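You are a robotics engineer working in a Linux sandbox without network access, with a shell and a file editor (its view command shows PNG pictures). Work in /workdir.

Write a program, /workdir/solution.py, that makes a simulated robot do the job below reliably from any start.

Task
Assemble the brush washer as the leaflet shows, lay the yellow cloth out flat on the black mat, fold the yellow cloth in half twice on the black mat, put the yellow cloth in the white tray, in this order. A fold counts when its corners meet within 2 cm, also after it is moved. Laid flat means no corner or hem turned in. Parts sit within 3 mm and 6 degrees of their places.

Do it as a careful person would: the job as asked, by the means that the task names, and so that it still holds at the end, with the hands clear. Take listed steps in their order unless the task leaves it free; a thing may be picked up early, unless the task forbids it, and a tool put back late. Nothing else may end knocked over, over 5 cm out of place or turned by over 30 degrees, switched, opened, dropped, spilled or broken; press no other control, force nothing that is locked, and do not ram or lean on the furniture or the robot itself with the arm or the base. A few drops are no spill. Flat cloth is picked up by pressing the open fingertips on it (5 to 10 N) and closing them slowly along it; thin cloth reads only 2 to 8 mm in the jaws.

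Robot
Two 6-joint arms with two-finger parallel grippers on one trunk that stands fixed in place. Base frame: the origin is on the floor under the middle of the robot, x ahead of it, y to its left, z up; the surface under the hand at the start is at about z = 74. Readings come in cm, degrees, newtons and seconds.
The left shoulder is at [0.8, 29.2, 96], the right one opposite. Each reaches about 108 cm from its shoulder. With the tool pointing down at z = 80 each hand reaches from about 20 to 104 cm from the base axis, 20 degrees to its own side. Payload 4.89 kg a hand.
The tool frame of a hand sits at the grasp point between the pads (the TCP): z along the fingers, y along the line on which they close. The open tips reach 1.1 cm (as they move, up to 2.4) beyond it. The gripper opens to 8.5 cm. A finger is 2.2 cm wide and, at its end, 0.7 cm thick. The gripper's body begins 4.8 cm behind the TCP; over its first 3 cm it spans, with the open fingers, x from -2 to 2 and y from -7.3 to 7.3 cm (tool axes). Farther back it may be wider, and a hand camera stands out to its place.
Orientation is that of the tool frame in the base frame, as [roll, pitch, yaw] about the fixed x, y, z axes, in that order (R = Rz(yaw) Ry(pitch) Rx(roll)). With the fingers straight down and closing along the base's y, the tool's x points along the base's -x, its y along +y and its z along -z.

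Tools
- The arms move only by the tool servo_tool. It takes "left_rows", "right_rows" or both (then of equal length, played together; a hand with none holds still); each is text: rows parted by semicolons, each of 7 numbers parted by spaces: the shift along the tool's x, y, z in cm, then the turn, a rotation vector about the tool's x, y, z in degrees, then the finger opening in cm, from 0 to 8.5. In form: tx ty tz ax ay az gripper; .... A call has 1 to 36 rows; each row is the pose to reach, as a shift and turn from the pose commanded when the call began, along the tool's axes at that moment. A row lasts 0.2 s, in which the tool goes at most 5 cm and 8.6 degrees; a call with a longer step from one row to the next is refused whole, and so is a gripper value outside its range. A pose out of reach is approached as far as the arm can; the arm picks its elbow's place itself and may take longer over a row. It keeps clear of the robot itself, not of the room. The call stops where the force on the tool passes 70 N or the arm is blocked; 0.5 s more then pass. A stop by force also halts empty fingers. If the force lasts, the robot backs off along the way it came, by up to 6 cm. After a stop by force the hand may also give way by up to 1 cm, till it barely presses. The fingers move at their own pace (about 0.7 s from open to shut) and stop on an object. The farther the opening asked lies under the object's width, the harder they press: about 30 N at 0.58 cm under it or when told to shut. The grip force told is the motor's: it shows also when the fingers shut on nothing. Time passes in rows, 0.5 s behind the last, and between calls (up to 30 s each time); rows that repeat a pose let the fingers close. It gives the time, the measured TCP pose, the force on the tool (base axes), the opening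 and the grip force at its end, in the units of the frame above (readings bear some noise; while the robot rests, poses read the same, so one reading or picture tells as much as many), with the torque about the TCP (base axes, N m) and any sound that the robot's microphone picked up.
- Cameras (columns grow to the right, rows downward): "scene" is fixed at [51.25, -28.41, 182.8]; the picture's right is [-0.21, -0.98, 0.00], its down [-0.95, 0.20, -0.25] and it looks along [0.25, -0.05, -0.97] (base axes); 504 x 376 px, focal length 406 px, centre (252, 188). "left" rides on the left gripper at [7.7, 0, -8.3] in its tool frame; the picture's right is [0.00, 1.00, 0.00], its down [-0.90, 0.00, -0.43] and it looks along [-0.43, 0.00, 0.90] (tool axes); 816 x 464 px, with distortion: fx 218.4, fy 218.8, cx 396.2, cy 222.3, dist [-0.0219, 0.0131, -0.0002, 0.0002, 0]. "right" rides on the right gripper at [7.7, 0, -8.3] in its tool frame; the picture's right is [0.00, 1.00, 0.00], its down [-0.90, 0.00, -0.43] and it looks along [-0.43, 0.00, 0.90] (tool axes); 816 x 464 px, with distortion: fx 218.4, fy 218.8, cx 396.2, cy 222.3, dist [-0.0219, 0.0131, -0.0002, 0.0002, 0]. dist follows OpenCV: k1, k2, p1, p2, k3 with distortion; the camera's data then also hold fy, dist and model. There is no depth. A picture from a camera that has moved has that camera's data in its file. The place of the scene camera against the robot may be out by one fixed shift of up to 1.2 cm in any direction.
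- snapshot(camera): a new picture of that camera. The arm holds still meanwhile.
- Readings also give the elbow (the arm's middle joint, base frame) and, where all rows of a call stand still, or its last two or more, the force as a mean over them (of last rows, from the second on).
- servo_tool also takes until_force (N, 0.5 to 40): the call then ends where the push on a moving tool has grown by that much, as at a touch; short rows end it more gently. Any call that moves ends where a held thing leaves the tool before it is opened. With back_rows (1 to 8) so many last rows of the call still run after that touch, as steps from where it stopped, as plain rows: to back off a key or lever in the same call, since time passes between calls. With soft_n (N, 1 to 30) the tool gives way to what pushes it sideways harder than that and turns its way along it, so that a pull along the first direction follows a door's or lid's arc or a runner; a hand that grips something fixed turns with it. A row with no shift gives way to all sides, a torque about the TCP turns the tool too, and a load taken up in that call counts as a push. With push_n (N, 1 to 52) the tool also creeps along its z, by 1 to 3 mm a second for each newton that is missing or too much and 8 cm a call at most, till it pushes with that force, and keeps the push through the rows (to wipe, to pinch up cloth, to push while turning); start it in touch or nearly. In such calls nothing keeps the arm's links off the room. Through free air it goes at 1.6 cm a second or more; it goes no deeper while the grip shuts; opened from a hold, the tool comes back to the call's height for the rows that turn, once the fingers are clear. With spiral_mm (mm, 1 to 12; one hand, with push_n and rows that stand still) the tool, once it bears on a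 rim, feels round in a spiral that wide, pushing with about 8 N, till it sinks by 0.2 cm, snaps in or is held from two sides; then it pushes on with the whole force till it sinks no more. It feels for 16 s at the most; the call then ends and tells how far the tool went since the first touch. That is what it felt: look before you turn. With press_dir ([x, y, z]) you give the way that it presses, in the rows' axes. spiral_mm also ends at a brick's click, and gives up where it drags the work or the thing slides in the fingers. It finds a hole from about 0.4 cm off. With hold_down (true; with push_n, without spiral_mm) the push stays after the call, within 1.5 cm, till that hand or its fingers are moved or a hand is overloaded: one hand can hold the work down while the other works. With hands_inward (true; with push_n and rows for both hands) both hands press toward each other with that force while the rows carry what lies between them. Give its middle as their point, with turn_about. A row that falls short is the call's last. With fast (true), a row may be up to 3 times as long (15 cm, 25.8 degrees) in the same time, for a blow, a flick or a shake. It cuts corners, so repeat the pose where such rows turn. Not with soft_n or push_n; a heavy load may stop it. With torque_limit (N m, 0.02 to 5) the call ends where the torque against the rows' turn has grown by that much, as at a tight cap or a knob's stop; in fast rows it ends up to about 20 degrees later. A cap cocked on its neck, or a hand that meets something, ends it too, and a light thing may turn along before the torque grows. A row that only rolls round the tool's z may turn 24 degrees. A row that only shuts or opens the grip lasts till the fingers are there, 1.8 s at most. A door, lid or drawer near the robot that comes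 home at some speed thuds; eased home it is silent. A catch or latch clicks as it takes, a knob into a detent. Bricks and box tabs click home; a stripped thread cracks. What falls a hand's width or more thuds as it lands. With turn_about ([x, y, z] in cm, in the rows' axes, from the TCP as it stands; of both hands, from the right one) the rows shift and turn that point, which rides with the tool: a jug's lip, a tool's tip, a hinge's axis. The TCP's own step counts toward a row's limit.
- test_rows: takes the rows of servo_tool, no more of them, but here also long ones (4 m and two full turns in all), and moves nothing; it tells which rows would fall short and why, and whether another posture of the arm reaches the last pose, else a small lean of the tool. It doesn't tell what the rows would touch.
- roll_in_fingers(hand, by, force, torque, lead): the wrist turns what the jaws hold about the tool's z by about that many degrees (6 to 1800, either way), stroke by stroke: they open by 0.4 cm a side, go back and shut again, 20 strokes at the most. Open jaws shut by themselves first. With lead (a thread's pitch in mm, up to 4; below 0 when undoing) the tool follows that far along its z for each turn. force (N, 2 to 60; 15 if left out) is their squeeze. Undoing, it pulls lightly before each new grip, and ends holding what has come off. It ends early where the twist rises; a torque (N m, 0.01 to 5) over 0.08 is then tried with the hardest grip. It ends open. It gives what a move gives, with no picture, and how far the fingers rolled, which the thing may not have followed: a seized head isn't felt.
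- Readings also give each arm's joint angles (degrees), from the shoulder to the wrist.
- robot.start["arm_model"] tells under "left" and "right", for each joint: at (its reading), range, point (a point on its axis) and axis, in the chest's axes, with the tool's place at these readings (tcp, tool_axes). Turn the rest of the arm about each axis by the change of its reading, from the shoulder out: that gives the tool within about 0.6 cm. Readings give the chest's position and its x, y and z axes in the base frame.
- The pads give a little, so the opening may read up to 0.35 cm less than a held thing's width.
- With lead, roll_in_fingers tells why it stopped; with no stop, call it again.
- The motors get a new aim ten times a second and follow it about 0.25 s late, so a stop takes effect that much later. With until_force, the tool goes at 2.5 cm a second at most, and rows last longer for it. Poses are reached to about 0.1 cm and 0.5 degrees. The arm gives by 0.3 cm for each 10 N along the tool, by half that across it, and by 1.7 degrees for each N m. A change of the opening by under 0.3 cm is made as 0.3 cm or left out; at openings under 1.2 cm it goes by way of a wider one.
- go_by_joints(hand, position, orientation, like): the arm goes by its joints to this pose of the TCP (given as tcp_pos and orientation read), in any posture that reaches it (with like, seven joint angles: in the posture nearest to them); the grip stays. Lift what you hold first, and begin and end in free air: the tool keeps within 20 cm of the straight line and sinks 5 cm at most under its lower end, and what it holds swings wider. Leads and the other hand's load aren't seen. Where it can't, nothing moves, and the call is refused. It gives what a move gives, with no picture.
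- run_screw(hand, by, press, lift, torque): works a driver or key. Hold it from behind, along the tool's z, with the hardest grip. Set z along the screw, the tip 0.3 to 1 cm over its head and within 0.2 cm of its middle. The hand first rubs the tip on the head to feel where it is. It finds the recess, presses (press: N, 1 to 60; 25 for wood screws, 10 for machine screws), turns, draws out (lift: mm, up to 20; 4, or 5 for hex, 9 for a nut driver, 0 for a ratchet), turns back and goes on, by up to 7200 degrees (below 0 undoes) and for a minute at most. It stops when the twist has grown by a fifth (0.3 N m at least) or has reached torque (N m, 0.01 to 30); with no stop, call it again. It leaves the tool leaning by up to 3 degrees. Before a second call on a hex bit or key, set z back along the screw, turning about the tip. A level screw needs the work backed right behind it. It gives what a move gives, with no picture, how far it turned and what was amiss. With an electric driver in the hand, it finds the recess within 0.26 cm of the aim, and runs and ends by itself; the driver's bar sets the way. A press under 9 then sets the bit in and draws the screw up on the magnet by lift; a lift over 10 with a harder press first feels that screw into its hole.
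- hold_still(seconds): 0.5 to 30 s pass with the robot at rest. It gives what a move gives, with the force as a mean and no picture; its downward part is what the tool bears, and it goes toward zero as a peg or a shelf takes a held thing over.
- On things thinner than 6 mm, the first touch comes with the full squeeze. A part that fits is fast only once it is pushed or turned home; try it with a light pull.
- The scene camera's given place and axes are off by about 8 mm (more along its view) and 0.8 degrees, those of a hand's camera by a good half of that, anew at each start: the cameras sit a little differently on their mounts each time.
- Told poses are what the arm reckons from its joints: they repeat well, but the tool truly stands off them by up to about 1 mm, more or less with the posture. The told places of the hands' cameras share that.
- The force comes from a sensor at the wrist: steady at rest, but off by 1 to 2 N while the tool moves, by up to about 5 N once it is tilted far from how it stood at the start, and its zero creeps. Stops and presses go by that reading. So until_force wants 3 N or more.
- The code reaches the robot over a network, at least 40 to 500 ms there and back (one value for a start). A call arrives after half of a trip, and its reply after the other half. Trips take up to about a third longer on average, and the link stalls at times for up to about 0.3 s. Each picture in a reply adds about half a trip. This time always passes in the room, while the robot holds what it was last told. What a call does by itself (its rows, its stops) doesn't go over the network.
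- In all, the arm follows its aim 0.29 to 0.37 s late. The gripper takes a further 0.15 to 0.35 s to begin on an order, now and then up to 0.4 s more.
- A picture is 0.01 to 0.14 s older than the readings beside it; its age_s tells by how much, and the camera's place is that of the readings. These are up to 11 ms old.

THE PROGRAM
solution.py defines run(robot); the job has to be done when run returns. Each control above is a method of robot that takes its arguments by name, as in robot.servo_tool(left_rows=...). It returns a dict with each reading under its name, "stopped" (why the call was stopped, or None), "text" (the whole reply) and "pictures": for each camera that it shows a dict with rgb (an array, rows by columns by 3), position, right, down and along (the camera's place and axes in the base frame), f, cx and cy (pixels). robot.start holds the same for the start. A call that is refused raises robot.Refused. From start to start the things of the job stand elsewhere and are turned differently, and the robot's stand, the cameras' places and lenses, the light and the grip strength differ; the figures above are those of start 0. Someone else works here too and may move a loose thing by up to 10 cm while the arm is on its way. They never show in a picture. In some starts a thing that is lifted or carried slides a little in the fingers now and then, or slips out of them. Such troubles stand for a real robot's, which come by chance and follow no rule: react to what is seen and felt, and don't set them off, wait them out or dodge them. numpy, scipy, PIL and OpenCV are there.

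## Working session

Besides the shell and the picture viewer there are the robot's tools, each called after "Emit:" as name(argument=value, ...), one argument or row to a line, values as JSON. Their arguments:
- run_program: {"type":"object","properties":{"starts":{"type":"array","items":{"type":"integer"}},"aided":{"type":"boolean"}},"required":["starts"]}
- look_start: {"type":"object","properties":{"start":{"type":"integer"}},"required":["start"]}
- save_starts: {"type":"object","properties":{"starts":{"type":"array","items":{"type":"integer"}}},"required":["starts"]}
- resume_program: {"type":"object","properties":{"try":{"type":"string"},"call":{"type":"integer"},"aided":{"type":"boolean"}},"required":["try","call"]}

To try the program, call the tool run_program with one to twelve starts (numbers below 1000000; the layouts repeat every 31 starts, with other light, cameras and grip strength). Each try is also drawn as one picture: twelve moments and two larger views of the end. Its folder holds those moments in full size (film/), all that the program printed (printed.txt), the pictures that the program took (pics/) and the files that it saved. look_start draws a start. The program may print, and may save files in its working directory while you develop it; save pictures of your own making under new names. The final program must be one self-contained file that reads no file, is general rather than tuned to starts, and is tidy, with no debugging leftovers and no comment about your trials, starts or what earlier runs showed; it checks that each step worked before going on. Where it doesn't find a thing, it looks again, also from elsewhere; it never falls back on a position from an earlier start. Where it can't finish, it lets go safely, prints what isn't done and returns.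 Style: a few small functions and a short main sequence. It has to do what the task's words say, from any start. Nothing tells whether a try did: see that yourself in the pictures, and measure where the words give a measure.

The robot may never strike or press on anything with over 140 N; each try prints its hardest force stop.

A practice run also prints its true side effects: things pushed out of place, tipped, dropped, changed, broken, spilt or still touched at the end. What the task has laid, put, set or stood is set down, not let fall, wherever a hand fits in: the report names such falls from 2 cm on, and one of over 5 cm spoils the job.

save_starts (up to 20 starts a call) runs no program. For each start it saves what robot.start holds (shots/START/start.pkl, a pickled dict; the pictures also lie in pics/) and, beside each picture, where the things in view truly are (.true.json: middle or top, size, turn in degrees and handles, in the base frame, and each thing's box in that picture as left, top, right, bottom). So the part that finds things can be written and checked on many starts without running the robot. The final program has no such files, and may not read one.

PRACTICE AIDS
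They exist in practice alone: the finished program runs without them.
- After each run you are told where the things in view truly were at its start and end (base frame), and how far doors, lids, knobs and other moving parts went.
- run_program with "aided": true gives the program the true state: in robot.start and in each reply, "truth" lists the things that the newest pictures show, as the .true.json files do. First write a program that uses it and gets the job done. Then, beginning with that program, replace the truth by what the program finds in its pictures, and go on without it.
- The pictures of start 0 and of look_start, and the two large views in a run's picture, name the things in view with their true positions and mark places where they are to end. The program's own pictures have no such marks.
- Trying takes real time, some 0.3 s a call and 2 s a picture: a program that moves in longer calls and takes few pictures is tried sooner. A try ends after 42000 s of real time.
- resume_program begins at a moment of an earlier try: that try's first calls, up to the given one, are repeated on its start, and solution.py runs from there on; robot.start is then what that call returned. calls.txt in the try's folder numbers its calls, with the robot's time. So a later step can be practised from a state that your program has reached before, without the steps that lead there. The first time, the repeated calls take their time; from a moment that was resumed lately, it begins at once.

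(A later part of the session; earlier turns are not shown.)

```bash
cd /workdir && wc -l src/*.py && cat src/00_head.py src/10_view.py src/15_rig.py
```

```text
   46 src/00_head.py
  136 src/10_view.py
  169 src/15_rig.py
  138 src/20_parts_vision.py
  261 src/30_assembly.py
   80 src/40_cloth_vision.py
  199 src/50_pinch.py
  278 src/60_cloth.py
   12 src/90_main.py
 1319 total
"""Assemble the brush washer, lay the cloth flat, fold it twice and put it in the tray.

Lengths are in cm and angles in degrees, in the base frame; a heading is an angle about z.
"""
import contextlib
import itertools
import re

import cv2
import numpy as np
from scipy.optimize import least_squares
from scipy.spatial.transform import Rotation as Rot

LEFT, RIGHT = HANDS = ('left', 'right')
UP = np.array([0.0, 0.0, 1.0])
TABLE_Z = 74.0
MAT_Z = TABLE_Z + 0.2
MAT_SIZE = np.array([40.0, 42.0])


class Failed(Exception):
    """A step did not work out."""


def unit(heading):
    return np.array([np.cos(np.radians(heading)), np.sin(np.radians(heading)), 0.0])


def heading_of(v):
    return np.degrees(np.arctan2(v[1], v[0]))


def wrap(angle, period=360):
    return (angle + period / 2) % period - period / 2


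def spin(heading):
    return Rot.from_euler('z', heading, degrees=True)


def at_height(p, z):
    return np.array([p[0], p[1], z], float)


def apart(a, b):
    return np.hypot(a[0] - b[0], a[1] - b[1])


# ---------------------------------------------------------------- pictures

class View:
    """A hand camera's picture. `mount` holds the camera's shift and turn on its hand, and the arm's shift."""
    CLEAR_ROWS = 258

    def __init__(self, picture, mount):
        self.rgb = np.asarray(picture['rgb'], np.float32)
        self.told = np.array(picture['position'], float)
        self.told_axes = np.array([picture[k] for k in ('right', 'down', 'along')], float).T
        self.focal = np.array([picture['f'], picture['fy']])
        self.centre = np.array([picture['cx'], picture['cy']])
        self.dist = np.array(picture['dist'], float)
        self.mount = mount

    @property
    def eye(self):
        return self.told + self.told_axes @ self.mount[:3] + self.mount[6:]

    @property
    def axes(self):
        return self.told_axes @ Rot.from_rotvec(self.mount[3:6], degrees=True).as_matrix()

    def pixels(self, points):
        q = (np.asarray(points, float) - self.eye) @ self.axes
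        x, y = np.moveaxis(np.clip(q[..., :2] / np.maximum(q[..., 2:], 1e-3), -3, 3), -1, 0)
        k1, k2, p1, p2, k3 = self.dist
        r2 = x * x + y * y
        k = 1 + r2 * (k1 + r2 * (k2 + r2 * k3))
        bent = [x * k + 2 * p1 * x * y + p2 * (r2 + 2 * x * x), y * k + p1 * (r2 + 2 * y * y) + 2 * p2 * x * y]
        return np.stack(bent, -1) * self.focal + self.centre

    def clear(self, uv, margin=2):
        """Which pixels lie in the picture and clear of the open gripper."""
        u, v = uv[..., 0], uv[..., 1]
        return (u > margin) & (u < self.rgb.shape[1] - 1 - margin) & (v > margin) & (v < self.CLEAR_ROWS - margin)

    def colours(self, uv):
        return cv2.remap(self.rgb, uv.astype(np.float32), None, cv2.INTER_LINEAR)

    def normals(self, points, along):
        """Pixels of points on edges, and the edges' unit normals in the picture."""
        uv = self.pixels(points)
        t = self.pixels(points + 0.05 * along) - uv
        return uv, t[:, ::-1] * [1, -1] / (np.linalg.norm(t, axis=1, keepdims=True) + 1e-9)

    def profiles(self, uv, normals, reach):
        offsets = np.arange(-reach, reach + 0.1, 0.5)
        return offsets, self.colours(uv[:, None] + offsets[:, None] * normals[:, None])


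class Plan:
    """A square-celled map of a level plane; rows run along x and columns along y."""

    def __init__(self, low, high, z, cell):
        self.low, self.cell = np.array(low[:2], float), cell
        x, y = np.meshgrid(np.arange(low[0], high[0], cell), np.arange(low[1], high[1], cell), indexing='ij')
        self.points = np.stack([x, y, np.full_like(x, z)], -1)

    def draw(self, view):
        uv = view.pixels(self.points)
        return view.colours(uv), view.clear(uv)


def peaks(strength, offsets):
    """Offset of each row's highest value, to a fraction of a step."""
    k = np.clip(strength.argmax(1), 1, strength.shape[1] - 2)
    a, b, c = (strength[np.arange(len(k)), k + i] for i in (-1, 0, 1))
    return offsets[k] + np.clip((a - c) / (2 * (a - 2 * b + c) - 1e-9), -1, 1) * (offsets[1] - offsets[0])


def mat_rim(mat, eye=None):
    """Points round the mat (x, y, heading), with the rim's direction and the outward direction at each."""
    points, along, outward = [], [], []
    for k in range(4):
        out, side = unit(mat[2] + 90 * k), unit(mat[2] + 90 * k + 90)
        middle = at_height(mat, MAT_Z) + out * MAT_SIZE[k % 2] / 2
        if eye is not None and (eye - middle) @ out > 0:
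            middle[2] = TABLE_Z
        s = np.linspace(-0.48, 0.48, 40) * MAT_SIZE[1 - k % 2]
        points.append(middle + s[:, None] * side)
        along += [side] * len(s)
        outward += [out] * len(s)
    return np.vstack(points), np.array(along), np.array(outward)


def find_mat(view):
    """The mat's rough place: the rectangle that is darkest inside its rim and brightest outside."""
    plan = Plan((40, -85), (125, 20), MAT_Z, 0.5)
    rgb, seen = plan.draw(view)
    light = np.log(rgb.min(2) + 10)
    light = np.where(seen, light - np.median(light[seen]), 0).astype(np.float32)
    best = (0.3, None)
    for turn in range(-44, 46, 2):
        points, _, outward = mat_rim((0, 0, turn))
        kernel = np.zeros((129, 129), np.float32)
        for side in (-1, 1):
            np.add.at(kernel, tuple(np.rint((points + 0.8 * side * outward)[:, :2] / plan.cell + 64).astype(int).T), side)
        score = cv2.filter2D(light, -1, kernel / len(points), borderType=cv2.BORDER_CONSTANT)
        if score.max() > best[0]:
            best = (score.max(), np.append(plan.points.reshape(-1, 3)[score.argmax(), :2], turn))
    return best[1]


def rim_pixels(view, mat, reach):
    """Where the mat's rim shows: which rim points, their pixels and the rim's normals there."""
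    points, along, outward = mat_rim(mat, view.eye)
    uv, normals = view.normals(points, along)
    normals *= np.sign(((view.pixels(points + 0.05 * outward) - uv) * normals).sum(1))[:, None]
    offsets, rgb = view.profiles(uv, normals, reach + 2)
    light = rgb.mean(2)
    shift = peaks(light[:, 4:] - light[:, :-4], offsets[2:-2])
    uv = uv + shift[:, None] * normals
    inside, outside = (view.colours((uv + side * 3 * normals)[None])[0] for side in (-1, 1))
    good = view.clear(uv, 5) & (abs(shift) < reach - 0.5) & (outside.min(1) > 1.4 * inside.max(1) + 10)
    return good, uv[good], normals[good]


def calibrate(views, mounts, mat):
    """Fit both cameras' mounts and the mat's place to the mat's rim in all views; returns the mat."""
    def misfit(x, found):
        mounts[LEFT][:], mounts[RIGHT][:] = x[3:12], x[12:]
        errors = [((view.pixels(mat_rim(x[:3], view.eye)[0][good]) - uv) * normals).sum(1)
                  for view, (good, uv, normals) in zip(views, found)]
        return np.concatenate(errors + [x[3:] * np.tile([1, 1, 1, 1.5, 1.5, 1.5, 3, 3, 4], 2)])

    x = np.concatenate([mat, mounts[LEFT], mounts[RIGHT]])
    for reach in (12, 5, 3):
        found = [rim_pixels(view, x[:3], reach) for view in views]
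        x = least_squares(misfit, x, args=(found,), loss='cauchy', f_scale=reach / 6).x
        errors = misfit(x, found)
    if len(errors) < 40 * len(views) or np.median(abs(errors)) > 0.6:
        raise Failed('the cameras could not be set against the mat')
    return x[:3]


# ---------------------------------------------------------------- moving the hands

SHOULDER = {LEFT: np.array([6.0, 42.0, 96.0]), RIGHT: np.array([6.0, -42.0, 96.0])}
FINGER = 2.37
FULL_STRETCH, FULL_ROLL = 80.0, 170.0
FREE_Z = TABLE_Z + 12


def tilt(lean):
    return Rot.from_rotvec([lean[1], -lean[0], 0], degrees=True)


class Pose:
    """A hand's pose: where its shut fingertips are, the heading of its camera's side, and its opening.

    `lean` is a level vector, in degrees, toward which the fingers are tipped from straight down.
    """

    def __init__(self, tip, heading, lean=(0, 0, 0), opening=0.0):
        self.tip, self.heading, self.lean, self.opening = np.array(tip, float), heading, np.array(lean, float), opening
        self.rotation = tilt(self.lean) * Rot.from_euler('xz', [180, heading], degrees=True)
        x, _, z = self.rotation.as_matrix().T
        self.tcp = self.tip - FINGER * z + 1.1 * abs(x[2]) * UP

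    @staticmethod
    def of(tcp, rotation, opening):
        x, _, z = rotation.as_matrix().T
        lean = np.degrees(np.arccos(np.clip(-z[2], -1, 1))) * unit(heading_of(z))
        return Pose(tcp + FINGER * z - 1.1 * abs(x[2]) * UP, heading_of(tilt(lean).inv().apply(x)), lean, opening)

    def but(self, **changes):
        return Pose(**{**{k: getattr(self, k) for k in ('tip', 'heading', 'lean', 'opening')}, **changes})

    def moved(self, shift):
        return self.but(tip=self.tip + shift)

    def backed(self, distance):
        return self.moved(self.rotation.apply([0, 0, -distance]))

    def toward(self, goal, share):
        mixed = (getattr(self, k) * (1 - share) + getattr(goal, k) * share for k in ('tip', 'heading', 'lean'))
        return Pose(*mixed, goal.opening)


def arm_at(hand, pose):
    """How far the arm is stretched, how far its wrist is rolled, and the camera's heading with no roll."""
    x, _, z = pose.rotation.as_matrix().T
    wrist = pose.tcp - 24.2 * z - SHOULDER[hand]
    swing = heading_of(wrist) + np.degrees(np.arcsin(13.4 / np.hypot(*wrist[:2]))) * (1 if hand == LEFT else -1)
    link = np.cross(z, unit(swing + 90))
    link /= np.linalg.norm(link)
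    forearm = wrist - 10 * link
    return np.hypot(forearm @ unit(swing), forearm[2]), heading_of([-x @ link, np.cross(link, x) @ z]), swing + 180


def reaches(hand, pose):
    stretch, roll, _ = arm_at(hand, pose)
    return stretch < FULL_STRETCH and abs(roll) < FULL_ROLL


def suited(hand, pose, toward=None, spare=0):
    """The pose leaned outward as far as the reach asks, with its heading counted as the wrist rolls."""
    toward = heading_of(pose.tip - SHOULDER[hand]) if toward is None else toward
    for extra in range(50):
        leaned = pose.but(lean=pose.lean + extra * unit(toward))
        stretch, roll, home = arm_at(hand, leaned)
        if stretch + spare < FULL_STRETCH + 0.6:
            return leaned.but(heading=home + roll + wrap(pose.heading - home - roll))
    raise Failed(f'the {hand} hand cannot reach {pose.tip.round()}')


def other(hand):
    return LEFT if hand == RIGHT else RIGHT


class Rig:
    """The robot, with its latest readings and what is known about its cameras."""

    def __init__(self, robot):
        self.robot, self.readings = robot, robot.start
        self.mounts = {hand: np.zeros(9) for hand in HANDS}
        self.opening = {hand: float(np.clip(self.width(hand), 0, 8.5)) for hand in HANDS}

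    def width(self, hand):
        return self.readings[hand + '_grip_width']

    def wrench(self, hand):
        return np.array([self.readings[hand + '_ft_force'], self.readings[hand + '_moment']])

    def pose(self, hand):
        rotation = Rot.from_euler('xyz', self.readings[hand + '_orientation'], degrees=True)
        return Pose.of(self.readings[hand + '_tcp_pos'] + self.mounts[hand][6:], rotation, self.opening[hand])

    def look(self, hand):
        return View(self.robot.snapshot(camera=hand)['pictures'][hand], self.mounts[hand])

    def play(self, rows, **options):
        """One call through a list of poses for each hand; returns why it was stopped, if it was."""
        for hand, poses in rows.items():
            now = self.pose(hand)
            back = now.rotation.inv()
            numbers = [(*back.apply(p.tcp - now.tcp), *(back * p.rotation).as_rotvec(degrees=True), p.opening)
                       for p in poses]
            options[hand + '_rows'] = ';'.join(' '.join(f'{n:.3f}' for n in row) for row in numbers)
        try:
            self.readings = self.robot.servo_tool(**options)
        except self.robot.Refused as refusal:
            raise Failed(f'a move was refused: {refusal}')
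        self.opening.update({hand: poses[-1].opening for hand, poses in rows.items()})
        return self.readings['stopped']

    def go(self, *ways, step=4.5, settle=0, **options):
        """Go through the ways, each a pose for every hand that moves; returns whether an awaited touch came."""
        last = {hand: suited(hand, self.pose(hand)) for hand in ways[0]}
        rows = []
        for way in ways:
            goal = {hand: suited(hand, way[hand]) for hand in last}
            turn = max(abs(goal[h].heading - last[h].heading) + np.linalg.norm(goal[h].lean - last[h].lean) for h in last)
            shift = max(np.linalg.norm(goal[h].tip - last[h].tip) for h in last)
            count = int(max(turn / 8, shift / step)) + 1
            rows += [{h: last[h].toward(goal[h], (k + 1) / count) for h in last} for k in range(count)]
            last = goal
        rows += [last] * settle
        for first in range(0, len(rows), 36):
            part, widths = rows[first:first + 36], {hand: self.width(hand) for hand in last}
            stopped = self.play({hand: [row[hand] for row in part] for hand in last}, **options) or ''
            if 'as much as was asked' in stopped:
                return True
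            if 'left the tool' in stopped and all(self.width(h) > min(widths[h] - 0.15, 7) for h in last):
                rest = rows[first + int(re.search(r'row (\d+)', stopped)[1]):]
                return bool(rest) and self.go(*rest, step=step, **options)
            if stopped or max(np.linalg.norm(self.pose(h).tip - part[-1][h].tip) for h in last) > 1.5:
                raise Failed(stopped or 'a hand fell short of its pose')
        return False

    def travel(self, goals):
        """Rise, cross over above everything on the table, and come to rest at the goals."""
        now = {hand: self.pose(hand) for hand in goals}
        high = [{h: pose.but(tip=at_height(pose.tip, max(pose.tip[2], FREE_Z))) for h, pose in way.items()}
                for way in (now, goals)]
        self.go(*high, goals, settle=2)

    def look_from(self, hand, tip, heading, lean=(0, 0, 0)):
        self.travel({hand: Pose(tip, heading, lean, 8.5), other(hand): PARKED[other(hand)]})
        return self.look(hand)

    def set_opening(self, hand, opening):
        self.play({hand: [self.pose(hand).but(opening=opening)] * 2})


PARKED = {LEFT: Pose((52, 38, 98), 160, opening=8.5), RIGHT: Pose((60, -55, 98), 190, opening=8.5)}


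def survey(rig):
    """Find the mat and set both cameras against it; returns the mat and the views of the parts beside it."""
    for place in ((79, -33, 100), (72, -20, 108), (72, -48, 108)):
        views = [rig.look_from(RIGHT, place, 180)]
        mat = find_mat(views[0])
        if mat is not None:
            break
    else:
        raise Failed('the black mat was not found')
    stops = [(RIGHT, -6, -6, 18, 100), (RIGHT, -4, 8, 23, 310), (RIGHT, -8, 26, 13, 190), (RIGHT, -8, 30, 15, 270),
             (RIGHT, 7, 30, 17, 250), (LEFT, 6, 34, 16, 90), (LEFT, -9, 34, 15, 90), (LEFT, -10, 28, 21, 20),
             (LEFT, -10, 20, 13, 110), (LEFT, -8, 26, 24, 190)]
    views += [rig.look_from(hand, (mat[0] + x, mat[1] + y, TABLE_Z + z), heading) for hand, x, y, z, heading in stops]
    return calibrate(views, rig.mounts, mat), views[4:8]
```

```bash
cd /workdir && cat src/20_parts_vision.py src/30_assembly.py
```

```text
# ---------------------------------------------------------------- finding the washer's parts

def lightness(rgb):
    return np.log(rgb.mean(-1) + 10)


def tealness(rgb):
    return np.clip((rgb[..., 1] - rgb[..., 0]) / (rgb[..., 1] + 20), 0, 0.3)


def orangeness(rgb):
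    return np.clip((rgb[..., 0] - 1.5 * rgb[..., 1]) / (rgb[..., 0] + 20), 0, 0.2)


class Part:
    """A rigid part made of boxes (x0, x1, y0, y1, z0, z1) about the middle of its foot.

    `pattern` holds the patches (x0, x1, y0, y1, value) that `shade` shows on the plane at height `face`.
    """

    def __init__(self, name, boxes, shade, face, pattern, symmetry):
        self.name, self.shade, self.face, self.pattern, self.symmetry = name, shade, face, pattern, symmetry
        self.boxes = np.array(boxes, float).reshape(-1, 3, 2)
        self.size = np.ptp(self.boxes, axis=(0, 2))
        points, along = [], []
        for box, k, sides in itertools.product(self.boxes, range(3), itertools.product((0, 1), repeat=2)):
            a, b = np.eye(3)[[(k + 1) % 3, (k + 2) % 3]]
            start = a * box[(k + 1) % 3, sides[0]] + b * box[(k + 2) % 3, sides[1]]
            p = start + np.arange(box[k, 0] + 0.2, box[k, 1] - 0.1, 0.3)[:, None] * np.eye(3)[k]
            filled = sum(self.distance(p + 0.01 * (i * a + j * b)) <= 0 for i in (-1, 1) for j in (-1, 1))
            points += list(p[filled % 2 == 1])
            along += [np.eye(3)[k]] * int((filled % 2).sum())
        self.edges, self.along = np.array(points), np.array(along)

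    def distance(self, points):
        out = np.maximum(self.boxes[..., 0] - points[:, None], points[:, None] - self.boxes[..., 1])
        return np.linalg.norm(np.maximum(out, 0), axis=2).min(1)

    def hides(self, points, eye):
        """Which points the part hides from the eye; both in the part's own frame."""
        t = (self.boxes[None] - points[:, None, :, None]) / (eye - points + 1e-9)[:, None, :, None]
        enter, leave = np.maximum(t.min(3).max(2), 0.004), t.max(3).min(2)
        return (leave > enter + 0.001).any(1)


BASE = Part('base', [(-5.5, 5.5, -3.4, 3.4, 0, 1), (-5.5, 5.5, -3.4, -2.73, 1, 2.2), (-5.5, 5.5, 2.73, 3.4, 1, 2.2),
                     (-5.5, -4.73, -2.73, 2.73, 1, 2.2), (0.73, 2.6, -2.73, 2.73, 1, 2.2),
                     (4.06, 5.5, -2.73, 2.73, 1, 2.2)], lightness, 2.2,
            [(-5.8, 5.8, -3.7, 3.7, 0.5), (-5.5, 5.5, -3.4, 3.4, 0), (-4.7, 0.7, -2.7, 2.7, -0.7),
             (-4, 0, -2, 2, -0.3), (2.6, 4.1, -2.7, 2.7, -0.8)], 360)
TANK = Part('tank', [(-2.7, 2.7, -2.7, 2.7, 0, 0.3), (-2.7, 2.7, -2.7, -2.4, 0.3, 4.4), (-2.7, 2.7, 2.4, 2.7, 0.3, 4.4),
                     (-2.7, -2.4, -2.4, 2.4, 0.3, 4.4), (2.4, 2.7, -2.4, 2.4, 0.3, 4.4)], tealness, 4.4,
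            [(-3.5, 3.5, -3.5, 3.5, 0), (-2.7, 2.7, -2.7, 2.7, 1)], 90)
PLATE = Part('plate', [(-2.3, 2.3, -2.3, 2.3, 0, 0.45), (-0.3, 0.3, -0.8, 0.8, 0.45, 5.8), (-1.95, -0.8, -2, 2, 0.45, 0.5),
                       (0.8, 1.95, -2, 2, 0.45, 0.5)], lightness, 0.5,
             [(-3, 3, -3, 3, -0.2), (-2.3, 2.3, -2.3, 2.3, 0), (-2, 2, -2.1, 2.1, -1), (-0.8, 0.8, -2.1, 2.1, 0),
              (-0.8, 0.8, -0.9, 0.9, -0.7)], 180)
REST = Part('rest', [(-0.7, 0.7, -2.7, 2.7, 0, 3.3)] + [(-0.7, 0.7, y - 0.35, y + 0.35, 3.3, 4.1)
                                                        for y in (-2.35, -0.78, 0.78, 2.35)], orangeness, 3.6,
            [(-1.8, 1.8, -3.6, 3.6, 0), (-0.7, 0.7, -2.7, 2.7, 1)], 180)
PARTS = (BASE, TANK, PLATE, REST)
TRAY = Part('tray', [(-11, 11, y - 0.2, y + 0.2, 0, 2) for y in (-10.8, 10.8)]
            + [(x - 0.2, x + 0.2, -10.6, 10.6, 0, 2) for x in (-10.8, 10.8)], lightness, 2.0,
            [(-11, 11, -11, 11, 1), (-10.55, 10.55, -10.55, 10.55, -0.6), (-9.9, 9.9, -9.9, 9.9, np.nan)], 90)


def match_pattern(part, views, low, high, foot=TABLE_Z):
    """The best places of the part's pattern between two corners, each as (match, position, heading)."""
    plan = Plan(np.array(low[:2]) - 5, np.array(high[:2]) + 5, foot + part.face, 0.15)
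    maps = [(part.shade(rgb), seen) for rgb, seen in map(plan.draw, views)]
    count = sum(seen.astype(np.float32) for _, seen in maps)
    if part.shade is lightness:
        blur = lambda m: cv2.GaussianBlur(m.astype(np.float32), (0, 0), 25)
        maps = [(m - blur(m * seen) / (blur(seen) + 1e-3), seen) for m, seen in maps]
    image = (sum(m * seen for m, seen in maps) / np.maximum(count, 1)).astype(np.float32)
    allowed = (count > 0) & (plan.points[..., :2] >= low[:2]).all(2) & (plan.points[..., :2] <= high[:2]).all(2)
    n = int(np.hypot(*part.pattern[0][1:4:2]) / plan.cell)
    x, y = np.mgrid[-n:n + 1, -n:n + 1] * plan.cell
    turns, matches = range(0, part.symmetry, 5), []
    for turn in turns:
        (c, s, _), pattern = unit(turn), np.full(x.shape, np.nan, np.float32)
        u, v = c * x + s * y, c * y - s * x
        for x0, x1, y0, y1, value in part.pattern:
            pattern[(u > x0) & (u < x1) & (v > y0) & (v < y1)] = value
        window = np.isfinite(pattern) / np.isfinite(pattern).sum()
        pattern = np.nan_to_num((pattern - np.nanmean(pattern)) / np.nanstd(pattern))
        spread = cv2.filter2D(image ** 2, -1, window) - cv2.filter2D(image, -1, window) ** 2
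        matches.append(cv2.filter2D(image, -1, pattern * window) / np.sqrt(np.maximum(spread, 0) + 0.02 ** 2))
    best, which = np.max(matches, 0) * allowed, np.argmax(matches, 0)
    tops = np.argwhere((best == cv2.dilate(best, np.ones((11, 11)))) & (best > 0.3))
    return sorted(((best[i, j], at_height(plan.points[i, j], foot), turns[which[i, j]]) for i, j in tops),
                  key=lambda top: -top[0])[:12]


def fit_edges(part, views, position, rotation, span, others=()):
    """Shift and turn the part till its edges lie on edges in the views: (support, position, rotation)."""
    grid = np.array(list(itertools.product(np.linspace(-1, 1, 13), repeat=3)))
    for width in (span, span / 4):
        total, support = np.zeros(len(grid)), []
        for view in views:
            points = rotation.apply(part.edges) + position
            shown = view.clear(view.pixels(points), 4)
            for thing, p, r in [(part, position, rotation), *others]:
                shown &= ~thing.hides(r.inv().apply(points - p), r.inv().apply(view.eye - p))
            if shown.sum() < 8:
                continue
            points = points[shown]
            uv, normals = view.normals(points, rotation.apply(part.along[shown]))
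            moves = [unit(0), unit(90), np.cross(UP, points - position) / 3]
            slope = np.array([((view.pixels(points + width * m) - uv) * normals).sum(1) for m in moves])
            offsets, rgb = view.profiles(uv, normals, 20)
            rgb = cv2.GaussianBlur(np.log(rgb + 15), (1, 3), 0)
            step = np.linalg.norm(rgb[:, 3:] - rgb[:, :-3], axis=2)
            strength = np.sqrt(step / (step + 0.5)).astype(np.float32)
            columns = (2 * (grid @ slope - offsets[0]) - 1.5).astype(np.float32)
            rows = np.broadcast_to(np.arange(len(uv), dtype=np.float32), columns.shape).copy()
            total += cv2.remap(strength, columns, rows, cv2.INTER_CUBIC, borderMode=cv2.BORDER_REPLICATE).sum(1)
            middle = strength.shape[1] // 2
            support += list(strength[:, middle - 1:middle + 1].mean(1) > np.median(strength, axis=1) * 1.3)
        if not support:
            return 0, position, rotation
        change = grid[total.argmax()] * width
        position, rotation = position + at_height(change, 0), spin(np.degrees(change[2] / 3)) * rotation
    return np.mean(support), position, rotation


def find_part(part, views, low, high, others=()):
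    """The standing part's likeliest pose between two corners: (confidence, position, rotation)."""
    found = [(0, None, None)]
    for match, position, turn in match_pattern(part, views, low, high):
        if all(thing.distance(r.inv().apply([position - p]))[0] > part.size[:2].min() / 2 for thing, p, r in others):
            support, position, rotation = fit_edges(part, views, position, spin(turn), 0.6, others)
            found.append((support * 0.7 + match * 0.3, position, rotation))
            if found[-1][0] > 0.8:
                break
    return max(found, key=lambda f: f[0])


# ---------------------------------------------------------------- assembling the washer

SEATS = {TANK: ((-2.0, 0, 1.0), 1.2), PLATE: ((-2.0, 0, 1.3), 4.1), REST: ((3.33, 0, 1.0), 1.2)}
GRIPS = {BASE: [((0, 0, -0.2), 0, 6.8), ((3.1, 0, 1.1), 90, 4.8)],
         TANK: [((0, 0, 1.7), 0, 5.4), ((0, 0, 1.7), 90, 5.4)],
         PLATE: [((0, 0, 3.6), 0, 1.6), ((0, 0, 3.6), 90, 0.6)],
         REST: [((0, 0, 1.9), 90, 1.4), ((0, 0, 1.6), 0, 5.4)]}
SURE = 0.56
HOVER = 2.0


def hand_balls(pose):
    """Centres and radii of balls that fill the fingers (the first twelve), the gripper's body and the camera."""
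    half, sides = pose.opening / 2, (-1, 1)
    end = FINGER - 0.018 * pose.opening ** 2
    balls = [(0.75 * x, y * (half + 0.35), end - z, 0.35) for x in sides for y in sides for z in (0.35, 1.7, 3.2)]
    balls += [(0, y * (half + 1.2), end - 5, 1.3) for y in sides] + [(0, y * (half / 2 + 3.2), -6.8, 2) for y in sides]
    balls = np.array(balls + [(0, 0, -6.8, 2), (0, 0, -12, 4.2), (7.7, 0, -9.3, 2.8)])
    return pose.tcp + pose.rotation.apply(balls[:, :3]), balls[:, 3]


def gap(points, radii, things):
    return min([(part.distance(r.inv().apply(points - p)) - radii).min() for part, p, r in things], default=9)


def outline(part, position, rotation):
    return position + rotation.apply(part.edges)


def carrying(thing, pose, goal):
    """The pose in which a hand that has the thing at `pose` has it at the goal."""
    turn = goal[2] * thing[2].inv()
    return Pose.of(goal[1] + turn.apply(pose.tcp - thing[1]), turn * pose.rotation, pose.opening)


def carried(thing, pose, then):
    """Where a thing held at `pose` is once the hand is at `then`."""
    turn = then.rotation * pose.rotation.inv()
    return thing[0], then.tcp + turn.apply(thing[1] - pose.tcp), turn * thing[2]


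class Washer:
    """The washer's parts, each as (part, position, rotation), and the steps that put them together."""

    def __init__(self, rig, mat, views):
        self.rig, self.mat, self.things, self.seated, self.base_ready = rig, mat, {}, [], False
        self.last_seen = dict.fromkeys(PARTS, mat[:2] + (0, 26))
        self.low, self.high = mat[:2] + (-26, 10), mat[:2] + (21.5, 54)
        for part in (TANK, REST, BASE, PLATE):
            self.sight(part, views, self.low, self.high)

    def besides(self, part):
        return [thing for thing in self.things.values() if thing[0] is not part]

    def sight(self, part, views, low, high):
        confidence, position, rotation = find_part(part, views, low, high, self.besides(part))
        if confidence > SURE:
            self.things[part] = (part, position, rotation)
        return confidence > SURE

    def refit(self, thing, views, span=0.3):
        """How well the views bear out the thing's pose, and the thing in the pose that they show."""
        support, position, rotation = fit_edges(thing[0], views, *thing[1:], span, self.besides(thing[0]))
        return support, (thing[0], position, rotation)

    def views_of(self, place):
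        hand = LEFT if place[1] > self.mat[1] + 33 else RIGHT
        place = np.minimum(at_height(place, FREE_Z), (self.mat[0] + 10, 99, 199))
        return [self.rig.look_from(hand, place, heading) for heading in ((70, 200) if hand == LEFT else (150, 280))]

    def search(self, part, near):
        """Look for a loose part, first near a place and then all over the table."""
        for place in [near[:2]] + [self.mat[:2] + offset for offset in ((-10, 32), (8, 32), (-10, 18), (8, 18), (0, 44))]:
            if self.sight(part, self.views_of(place), np.maximum(place - 15, self.low), np.minimum(place + 15, self.high)):
                return
        raise Failed(f'the {part.name} was not found')

    def seats(self, part):
        _, position, rotation = self.things[BASE]
        return [(part, position + rotation.apply(SEATS[part][0]), rotation * spin(turn))
                for turn in range(0, 360, part.symmetry)]

    def free_spots(self, part):
        """The best free places on the table, in easy reach and out of the way of the work on the mat."""
        def cost(spot):
            room = min([gap(outline(*spot), 0, self.besides(part))]
                       + [gap(outline(*thing), 0, [spot]) for thing in self.besides(part)])
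            x, y = spot[1][:2] - self.mat[:2]
            return abs(x + 9) / 12 + max(36 - y, 0) / 2 - min(room, 3.5) + 9 * (room < 1.5)

        spots = sorted(((part, at_height(self.mat[:2] + (x, y), TABLE_Z), spin(turn)) for x in range(-14, 8, 3)
                        for y in (29, 33, 37, 41) for turn in range(0, 360, 45)), key=cost)
        return [spot for spot in spots[:12] if cost(spot) < cost(spots[0]) + 0.7]

    def trouble(self, hand, pose, part, place):
        """How awkward a pose is for a hand that has the part at a place."""
        if not (reaches(hand, pose) and reaches(hand, pose.moved(8 * UP))):
            return np.inf
        points, radii = hand_balls(pose)
        room = min(gap(points, radii, self.besides(part)), (points[12:, 2] - radii[12:]).min() - TABLE_Z - 1)
        behind = (points[:, 0] + radii).max() - max(self.high[0] - 3, place[0] + 3)
        return np.linalg.norm(pose.lean) / 10 + 10 * max(0.7 - room, 0) ** 2 + 30 * (room < 0) + max(behind, 0)

    def plan(self, part, goals):
        """The handiest way to take the part to one of the goals: (hand, grasp, width, goal)."""
        thing, best = self.things[part], (25, None)
        for rank, (point, turn, width) in enumerate(GRIPS[part]):
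            for hand, side, lean in itertools.product(HANDS, (0, 180), range(-40, 41, 4)):
                heading = heading_of(thing[2].apply(unit(turn + side)))
                grasp = Pose(thing[1] + thing[2].apply(point) + unit(heading) * np.radians(lean), heading,
                             lean * unit(heading), min(width + 2, 8.5))
                cost = 2 * rank + self.trouble(hand, grasp, part, thing[1]) + arm_at(hand, grasp)[0] / 100
                for goal in goals if cost < best[0] else ():
                    release = carrying(thing, grasp, goal).but(opening=width + 0.8)
                    total = cost + self.trouble(hand, release, part, goal[1]) + (goal[2] * thing[2].inv()).magnitude() / 5
                    if total < best[0]:
                        best = (total, (hand, grasp, width, goal))
        if best[1] is None:
            raise Failed(f'no hand can get at the {part.name}')
        return best[1]

    def pick(self, part, hand, grasp, width):
        """Look once more from just above, then grip the part; returns it as it is held."""
        rig, before = self.rig, self.things[part]
        rig.travel({hand: grasp.but(tip=at_height(grasp.tip, TABLE_Z + 7.5)), other(hand): PARKED[other(hand)]})
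        support, (_, position, _) = self.refit(before, [rig.look(hand)])
        if support < SURE:
            raise Failed(f'the {part.name} has moved')
        shift = (position - before[1]) / 2
        if rig.go({hand: grasp.moved(shift)}, until_force=8):
            raise Failed(f'the fingers met something at the {part.name}')
        rig.play({hand: [rig.pose(hand).but(opening=max(width + extra, 0)) for extra in (0.7, 0.3, -0.1, -0.7, -0.7)]})
        if not -0.35 < rig.width(hand) - width < 0.2:
            raise Failed(f'the {part.name} was not gripped')
        return part, before[1] + shift, before[2]

    def carry(self, hand, thing, goal, height):
        """Carry the thing, as low as the other parts allow, to that height over its goal; returns it there."""
        start = suited(hand, self.rig.pose(hand))
        end = suited(hand, carrying(thing, start, goal).moved(height * UP))
        obstacles = self.besides(thing[0])
        for z in np.arange(end.tip[2], end.tip[2] + 9):
            way = [pose.but(tip=at_height(pose.tip, z)) for pose in (start, end)]
            poses = [way[0].toward(way[1], share) for share in np.linspace(0.1, 0.9, 17)]
            swept = np.vstack([outline(*carried(thing, start, pose)) for pose in poses])
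            if min(gap(*hand_balls(pose), obstacles) for pose in poses) > 0.75 and gap(swept, 0, obstacles) > HOVER - 0.3:
                break
        self.rig.go(*({hand: pose} for pose in way + [end]), step=2)
        return carried(thing, start, self.rig.pose(hand))

    def touch_down(self, hand, pose, drop):
        """Go to the pose and down from there till something bears; returns the height of that touch."""
        self.rig.go({hand: pose}, step=1.5)
        self.rig.go({hand: pose.moved(-drop * UP)}, step=0.3, until_force=4)
        return self.bearing_height(hand)

    def bearing_height(self, hand):
        return self.rig.pose(hand).tip[2] + 0.006 * self.rig.readings[hand + '_ft_force'][2]

    def insert(self, hand, thing, goal):
        """Feel the rim first, since the part may have slid in the fingers; then sink it by the hole's depth."""
        rig, depth = self.rig, SEATS[thing[0]][1]
        above = carrying(thing, rig.pose(hand), goal).moved((depth + HOVER) * UP)
        rim = self.touch_down(hand, above.moved(self.things[BASE][2].apply([0.6, 0.5, 0])), HOVER + 0.9)
        if rim < above.tip[2] - HOVER - 0.5:
            raise Failed('the base is not where it was')
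        rig.go({hand: rig.pose(hand).moved(0.7 * UP)})
        level = self.touch_down(hand, above.but(tip=at_height(above.tip, rim + 0.6)), depth + 1.2)
        press = dict(press_dir=above.rotation.inv().apply(-UP).round(3).tolist(), push_n=15)
        if rim - level < depth - 0.3:
            rig.play({hand: [rig.pose(hand)] * 3}, spiral_mm=4, **press)
        rig.play({hand: [rig.pose(hand)] * 4}, **press)
        if abs(rim - self.bearing_height(hand) - depth) > 0.4:
            raise Failed(f'the {thing[0].name} did not go home')

    def set_down(self, hand, thing, goal):
        thing = self.carry(hand, thing, goal, HOVER)
        self.touch_down(hand, self.rig.pose(hand), HOVER + 1.5)

    def let_go(self, hand, opening):
        self.rig.set_opening(hand, min(opening, 8.5))
        pose = self.rig.pose(hand)
        self.rig.go({hand: pose.but(tip=at_height(pose.tip, FREE_Z))}, step=2)

    def move(self, part, goals):
        """Take the part to one of the goals; a part that will not go in is put back on the table."""
        rig, (hand, grasp, width, goal) = self.rig, self.plan(part, goals)
        held = None
        try:
            held, grasp = self.pick(part, hand, grasp, width), rig.pose(hand)
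            if part is BASE:
                self.set_down(hand, held, goal)
            else:
                self.insert(hand, self.carry(hand, held, goal, SEATS[part][1] + HOVER), goal)
                self.seated.append(part)
            self.things[part] = goal
        except Failed:
            if held and rig.width(hand) > width - 0.35:
                rig.go({hand: rig.pose(hand).moved(HOVER * UP)})
                self.set_down(hand, carried(held, grasp, rig.pose(hand)), held)
            del self.things[part]
            self.last_seen[part] = rig.pose(hand).tip
            raise
        finally:
            self.let_go(hand, width + 0.8 if held else grasp.opening)

    def inspect(self):
        """Look at the base, wherever it is now, and note which parts are in their seats."""
        place = self.things[BASE][1]
        views = self.views_of(place)
        for part in self.seated:
            self.things[part] = self.seats(part)[0]
        support, self.things[BASE] = self.refit(self.things[BASE], views, 0.6)
        if support < SURE:
            self.relocate(place, views)
        self.things[BASE] = self.refit(self.things[BASE], views, 0.2)[1]
        for part in list(self.seated):
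            support, self.things[part] = self.refit(self.seats(part)[0], views, 0.15)
            if support < SURE - 0.1:
                self.seated.remove(part)
                self.last_seen[part] = self.things.pop(part)[1]

    def relocate(self, place, views):
        """Find a base that has been moved, by itself or else by the tank that sits in it."""
        for part in [BASE] + self.seated:
            del self.things[part]
        for _, position, turn in match_pattern(TANK, views, place - 13, place + 13, TABLE_Z + 1)[:TANK in self.seated]:
            _, position, rotation = fit_edges(TANK, views, position, spin(turn), 0.6)
            self.things[TANK] = (TANK, position, rotation)
            bases = [(BASE, position - r.apply(SEATS[TANK][0]), r) for r in (rotation * spin(90 * k) for k in range(4))]
            self.things[BASE] = max((self.refit(base, views) for base in bases), key=lambda fit: fit[0])[1]
        if BASE not in self.things and not self.sight(BASE, views, place - 13, place + 13):
            self.search(BASE, place)

    def next_step(self):
        """Do the next step of the leaflet; returns whether none is left."""
        for part in (TANK, REST, BASE, PLATE):
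            if part not in self.things:
                self.search(part, self.last_seen[part])
        x, y = self.things[BASE][1][:2] - self.mat[:2]
        if not self.base_ready and not (y > 36 and x < 6):
            self.move(BASE, self.free_spots(BASE))
        self.base_ready = True
        self.inspect()
        for part in SEATS:
            if part not in self.seated:
                if part in self.things:
                    self.move(part, self.seats(part))
                return False
        return True

    def assemble(self):
        for _ in range(14):
            try:
                if self.next_step():
                    return
            except Failed as problem:
                print('Trying again:', problem)
        raise Failed('the brush washer is not fully assembled')
```

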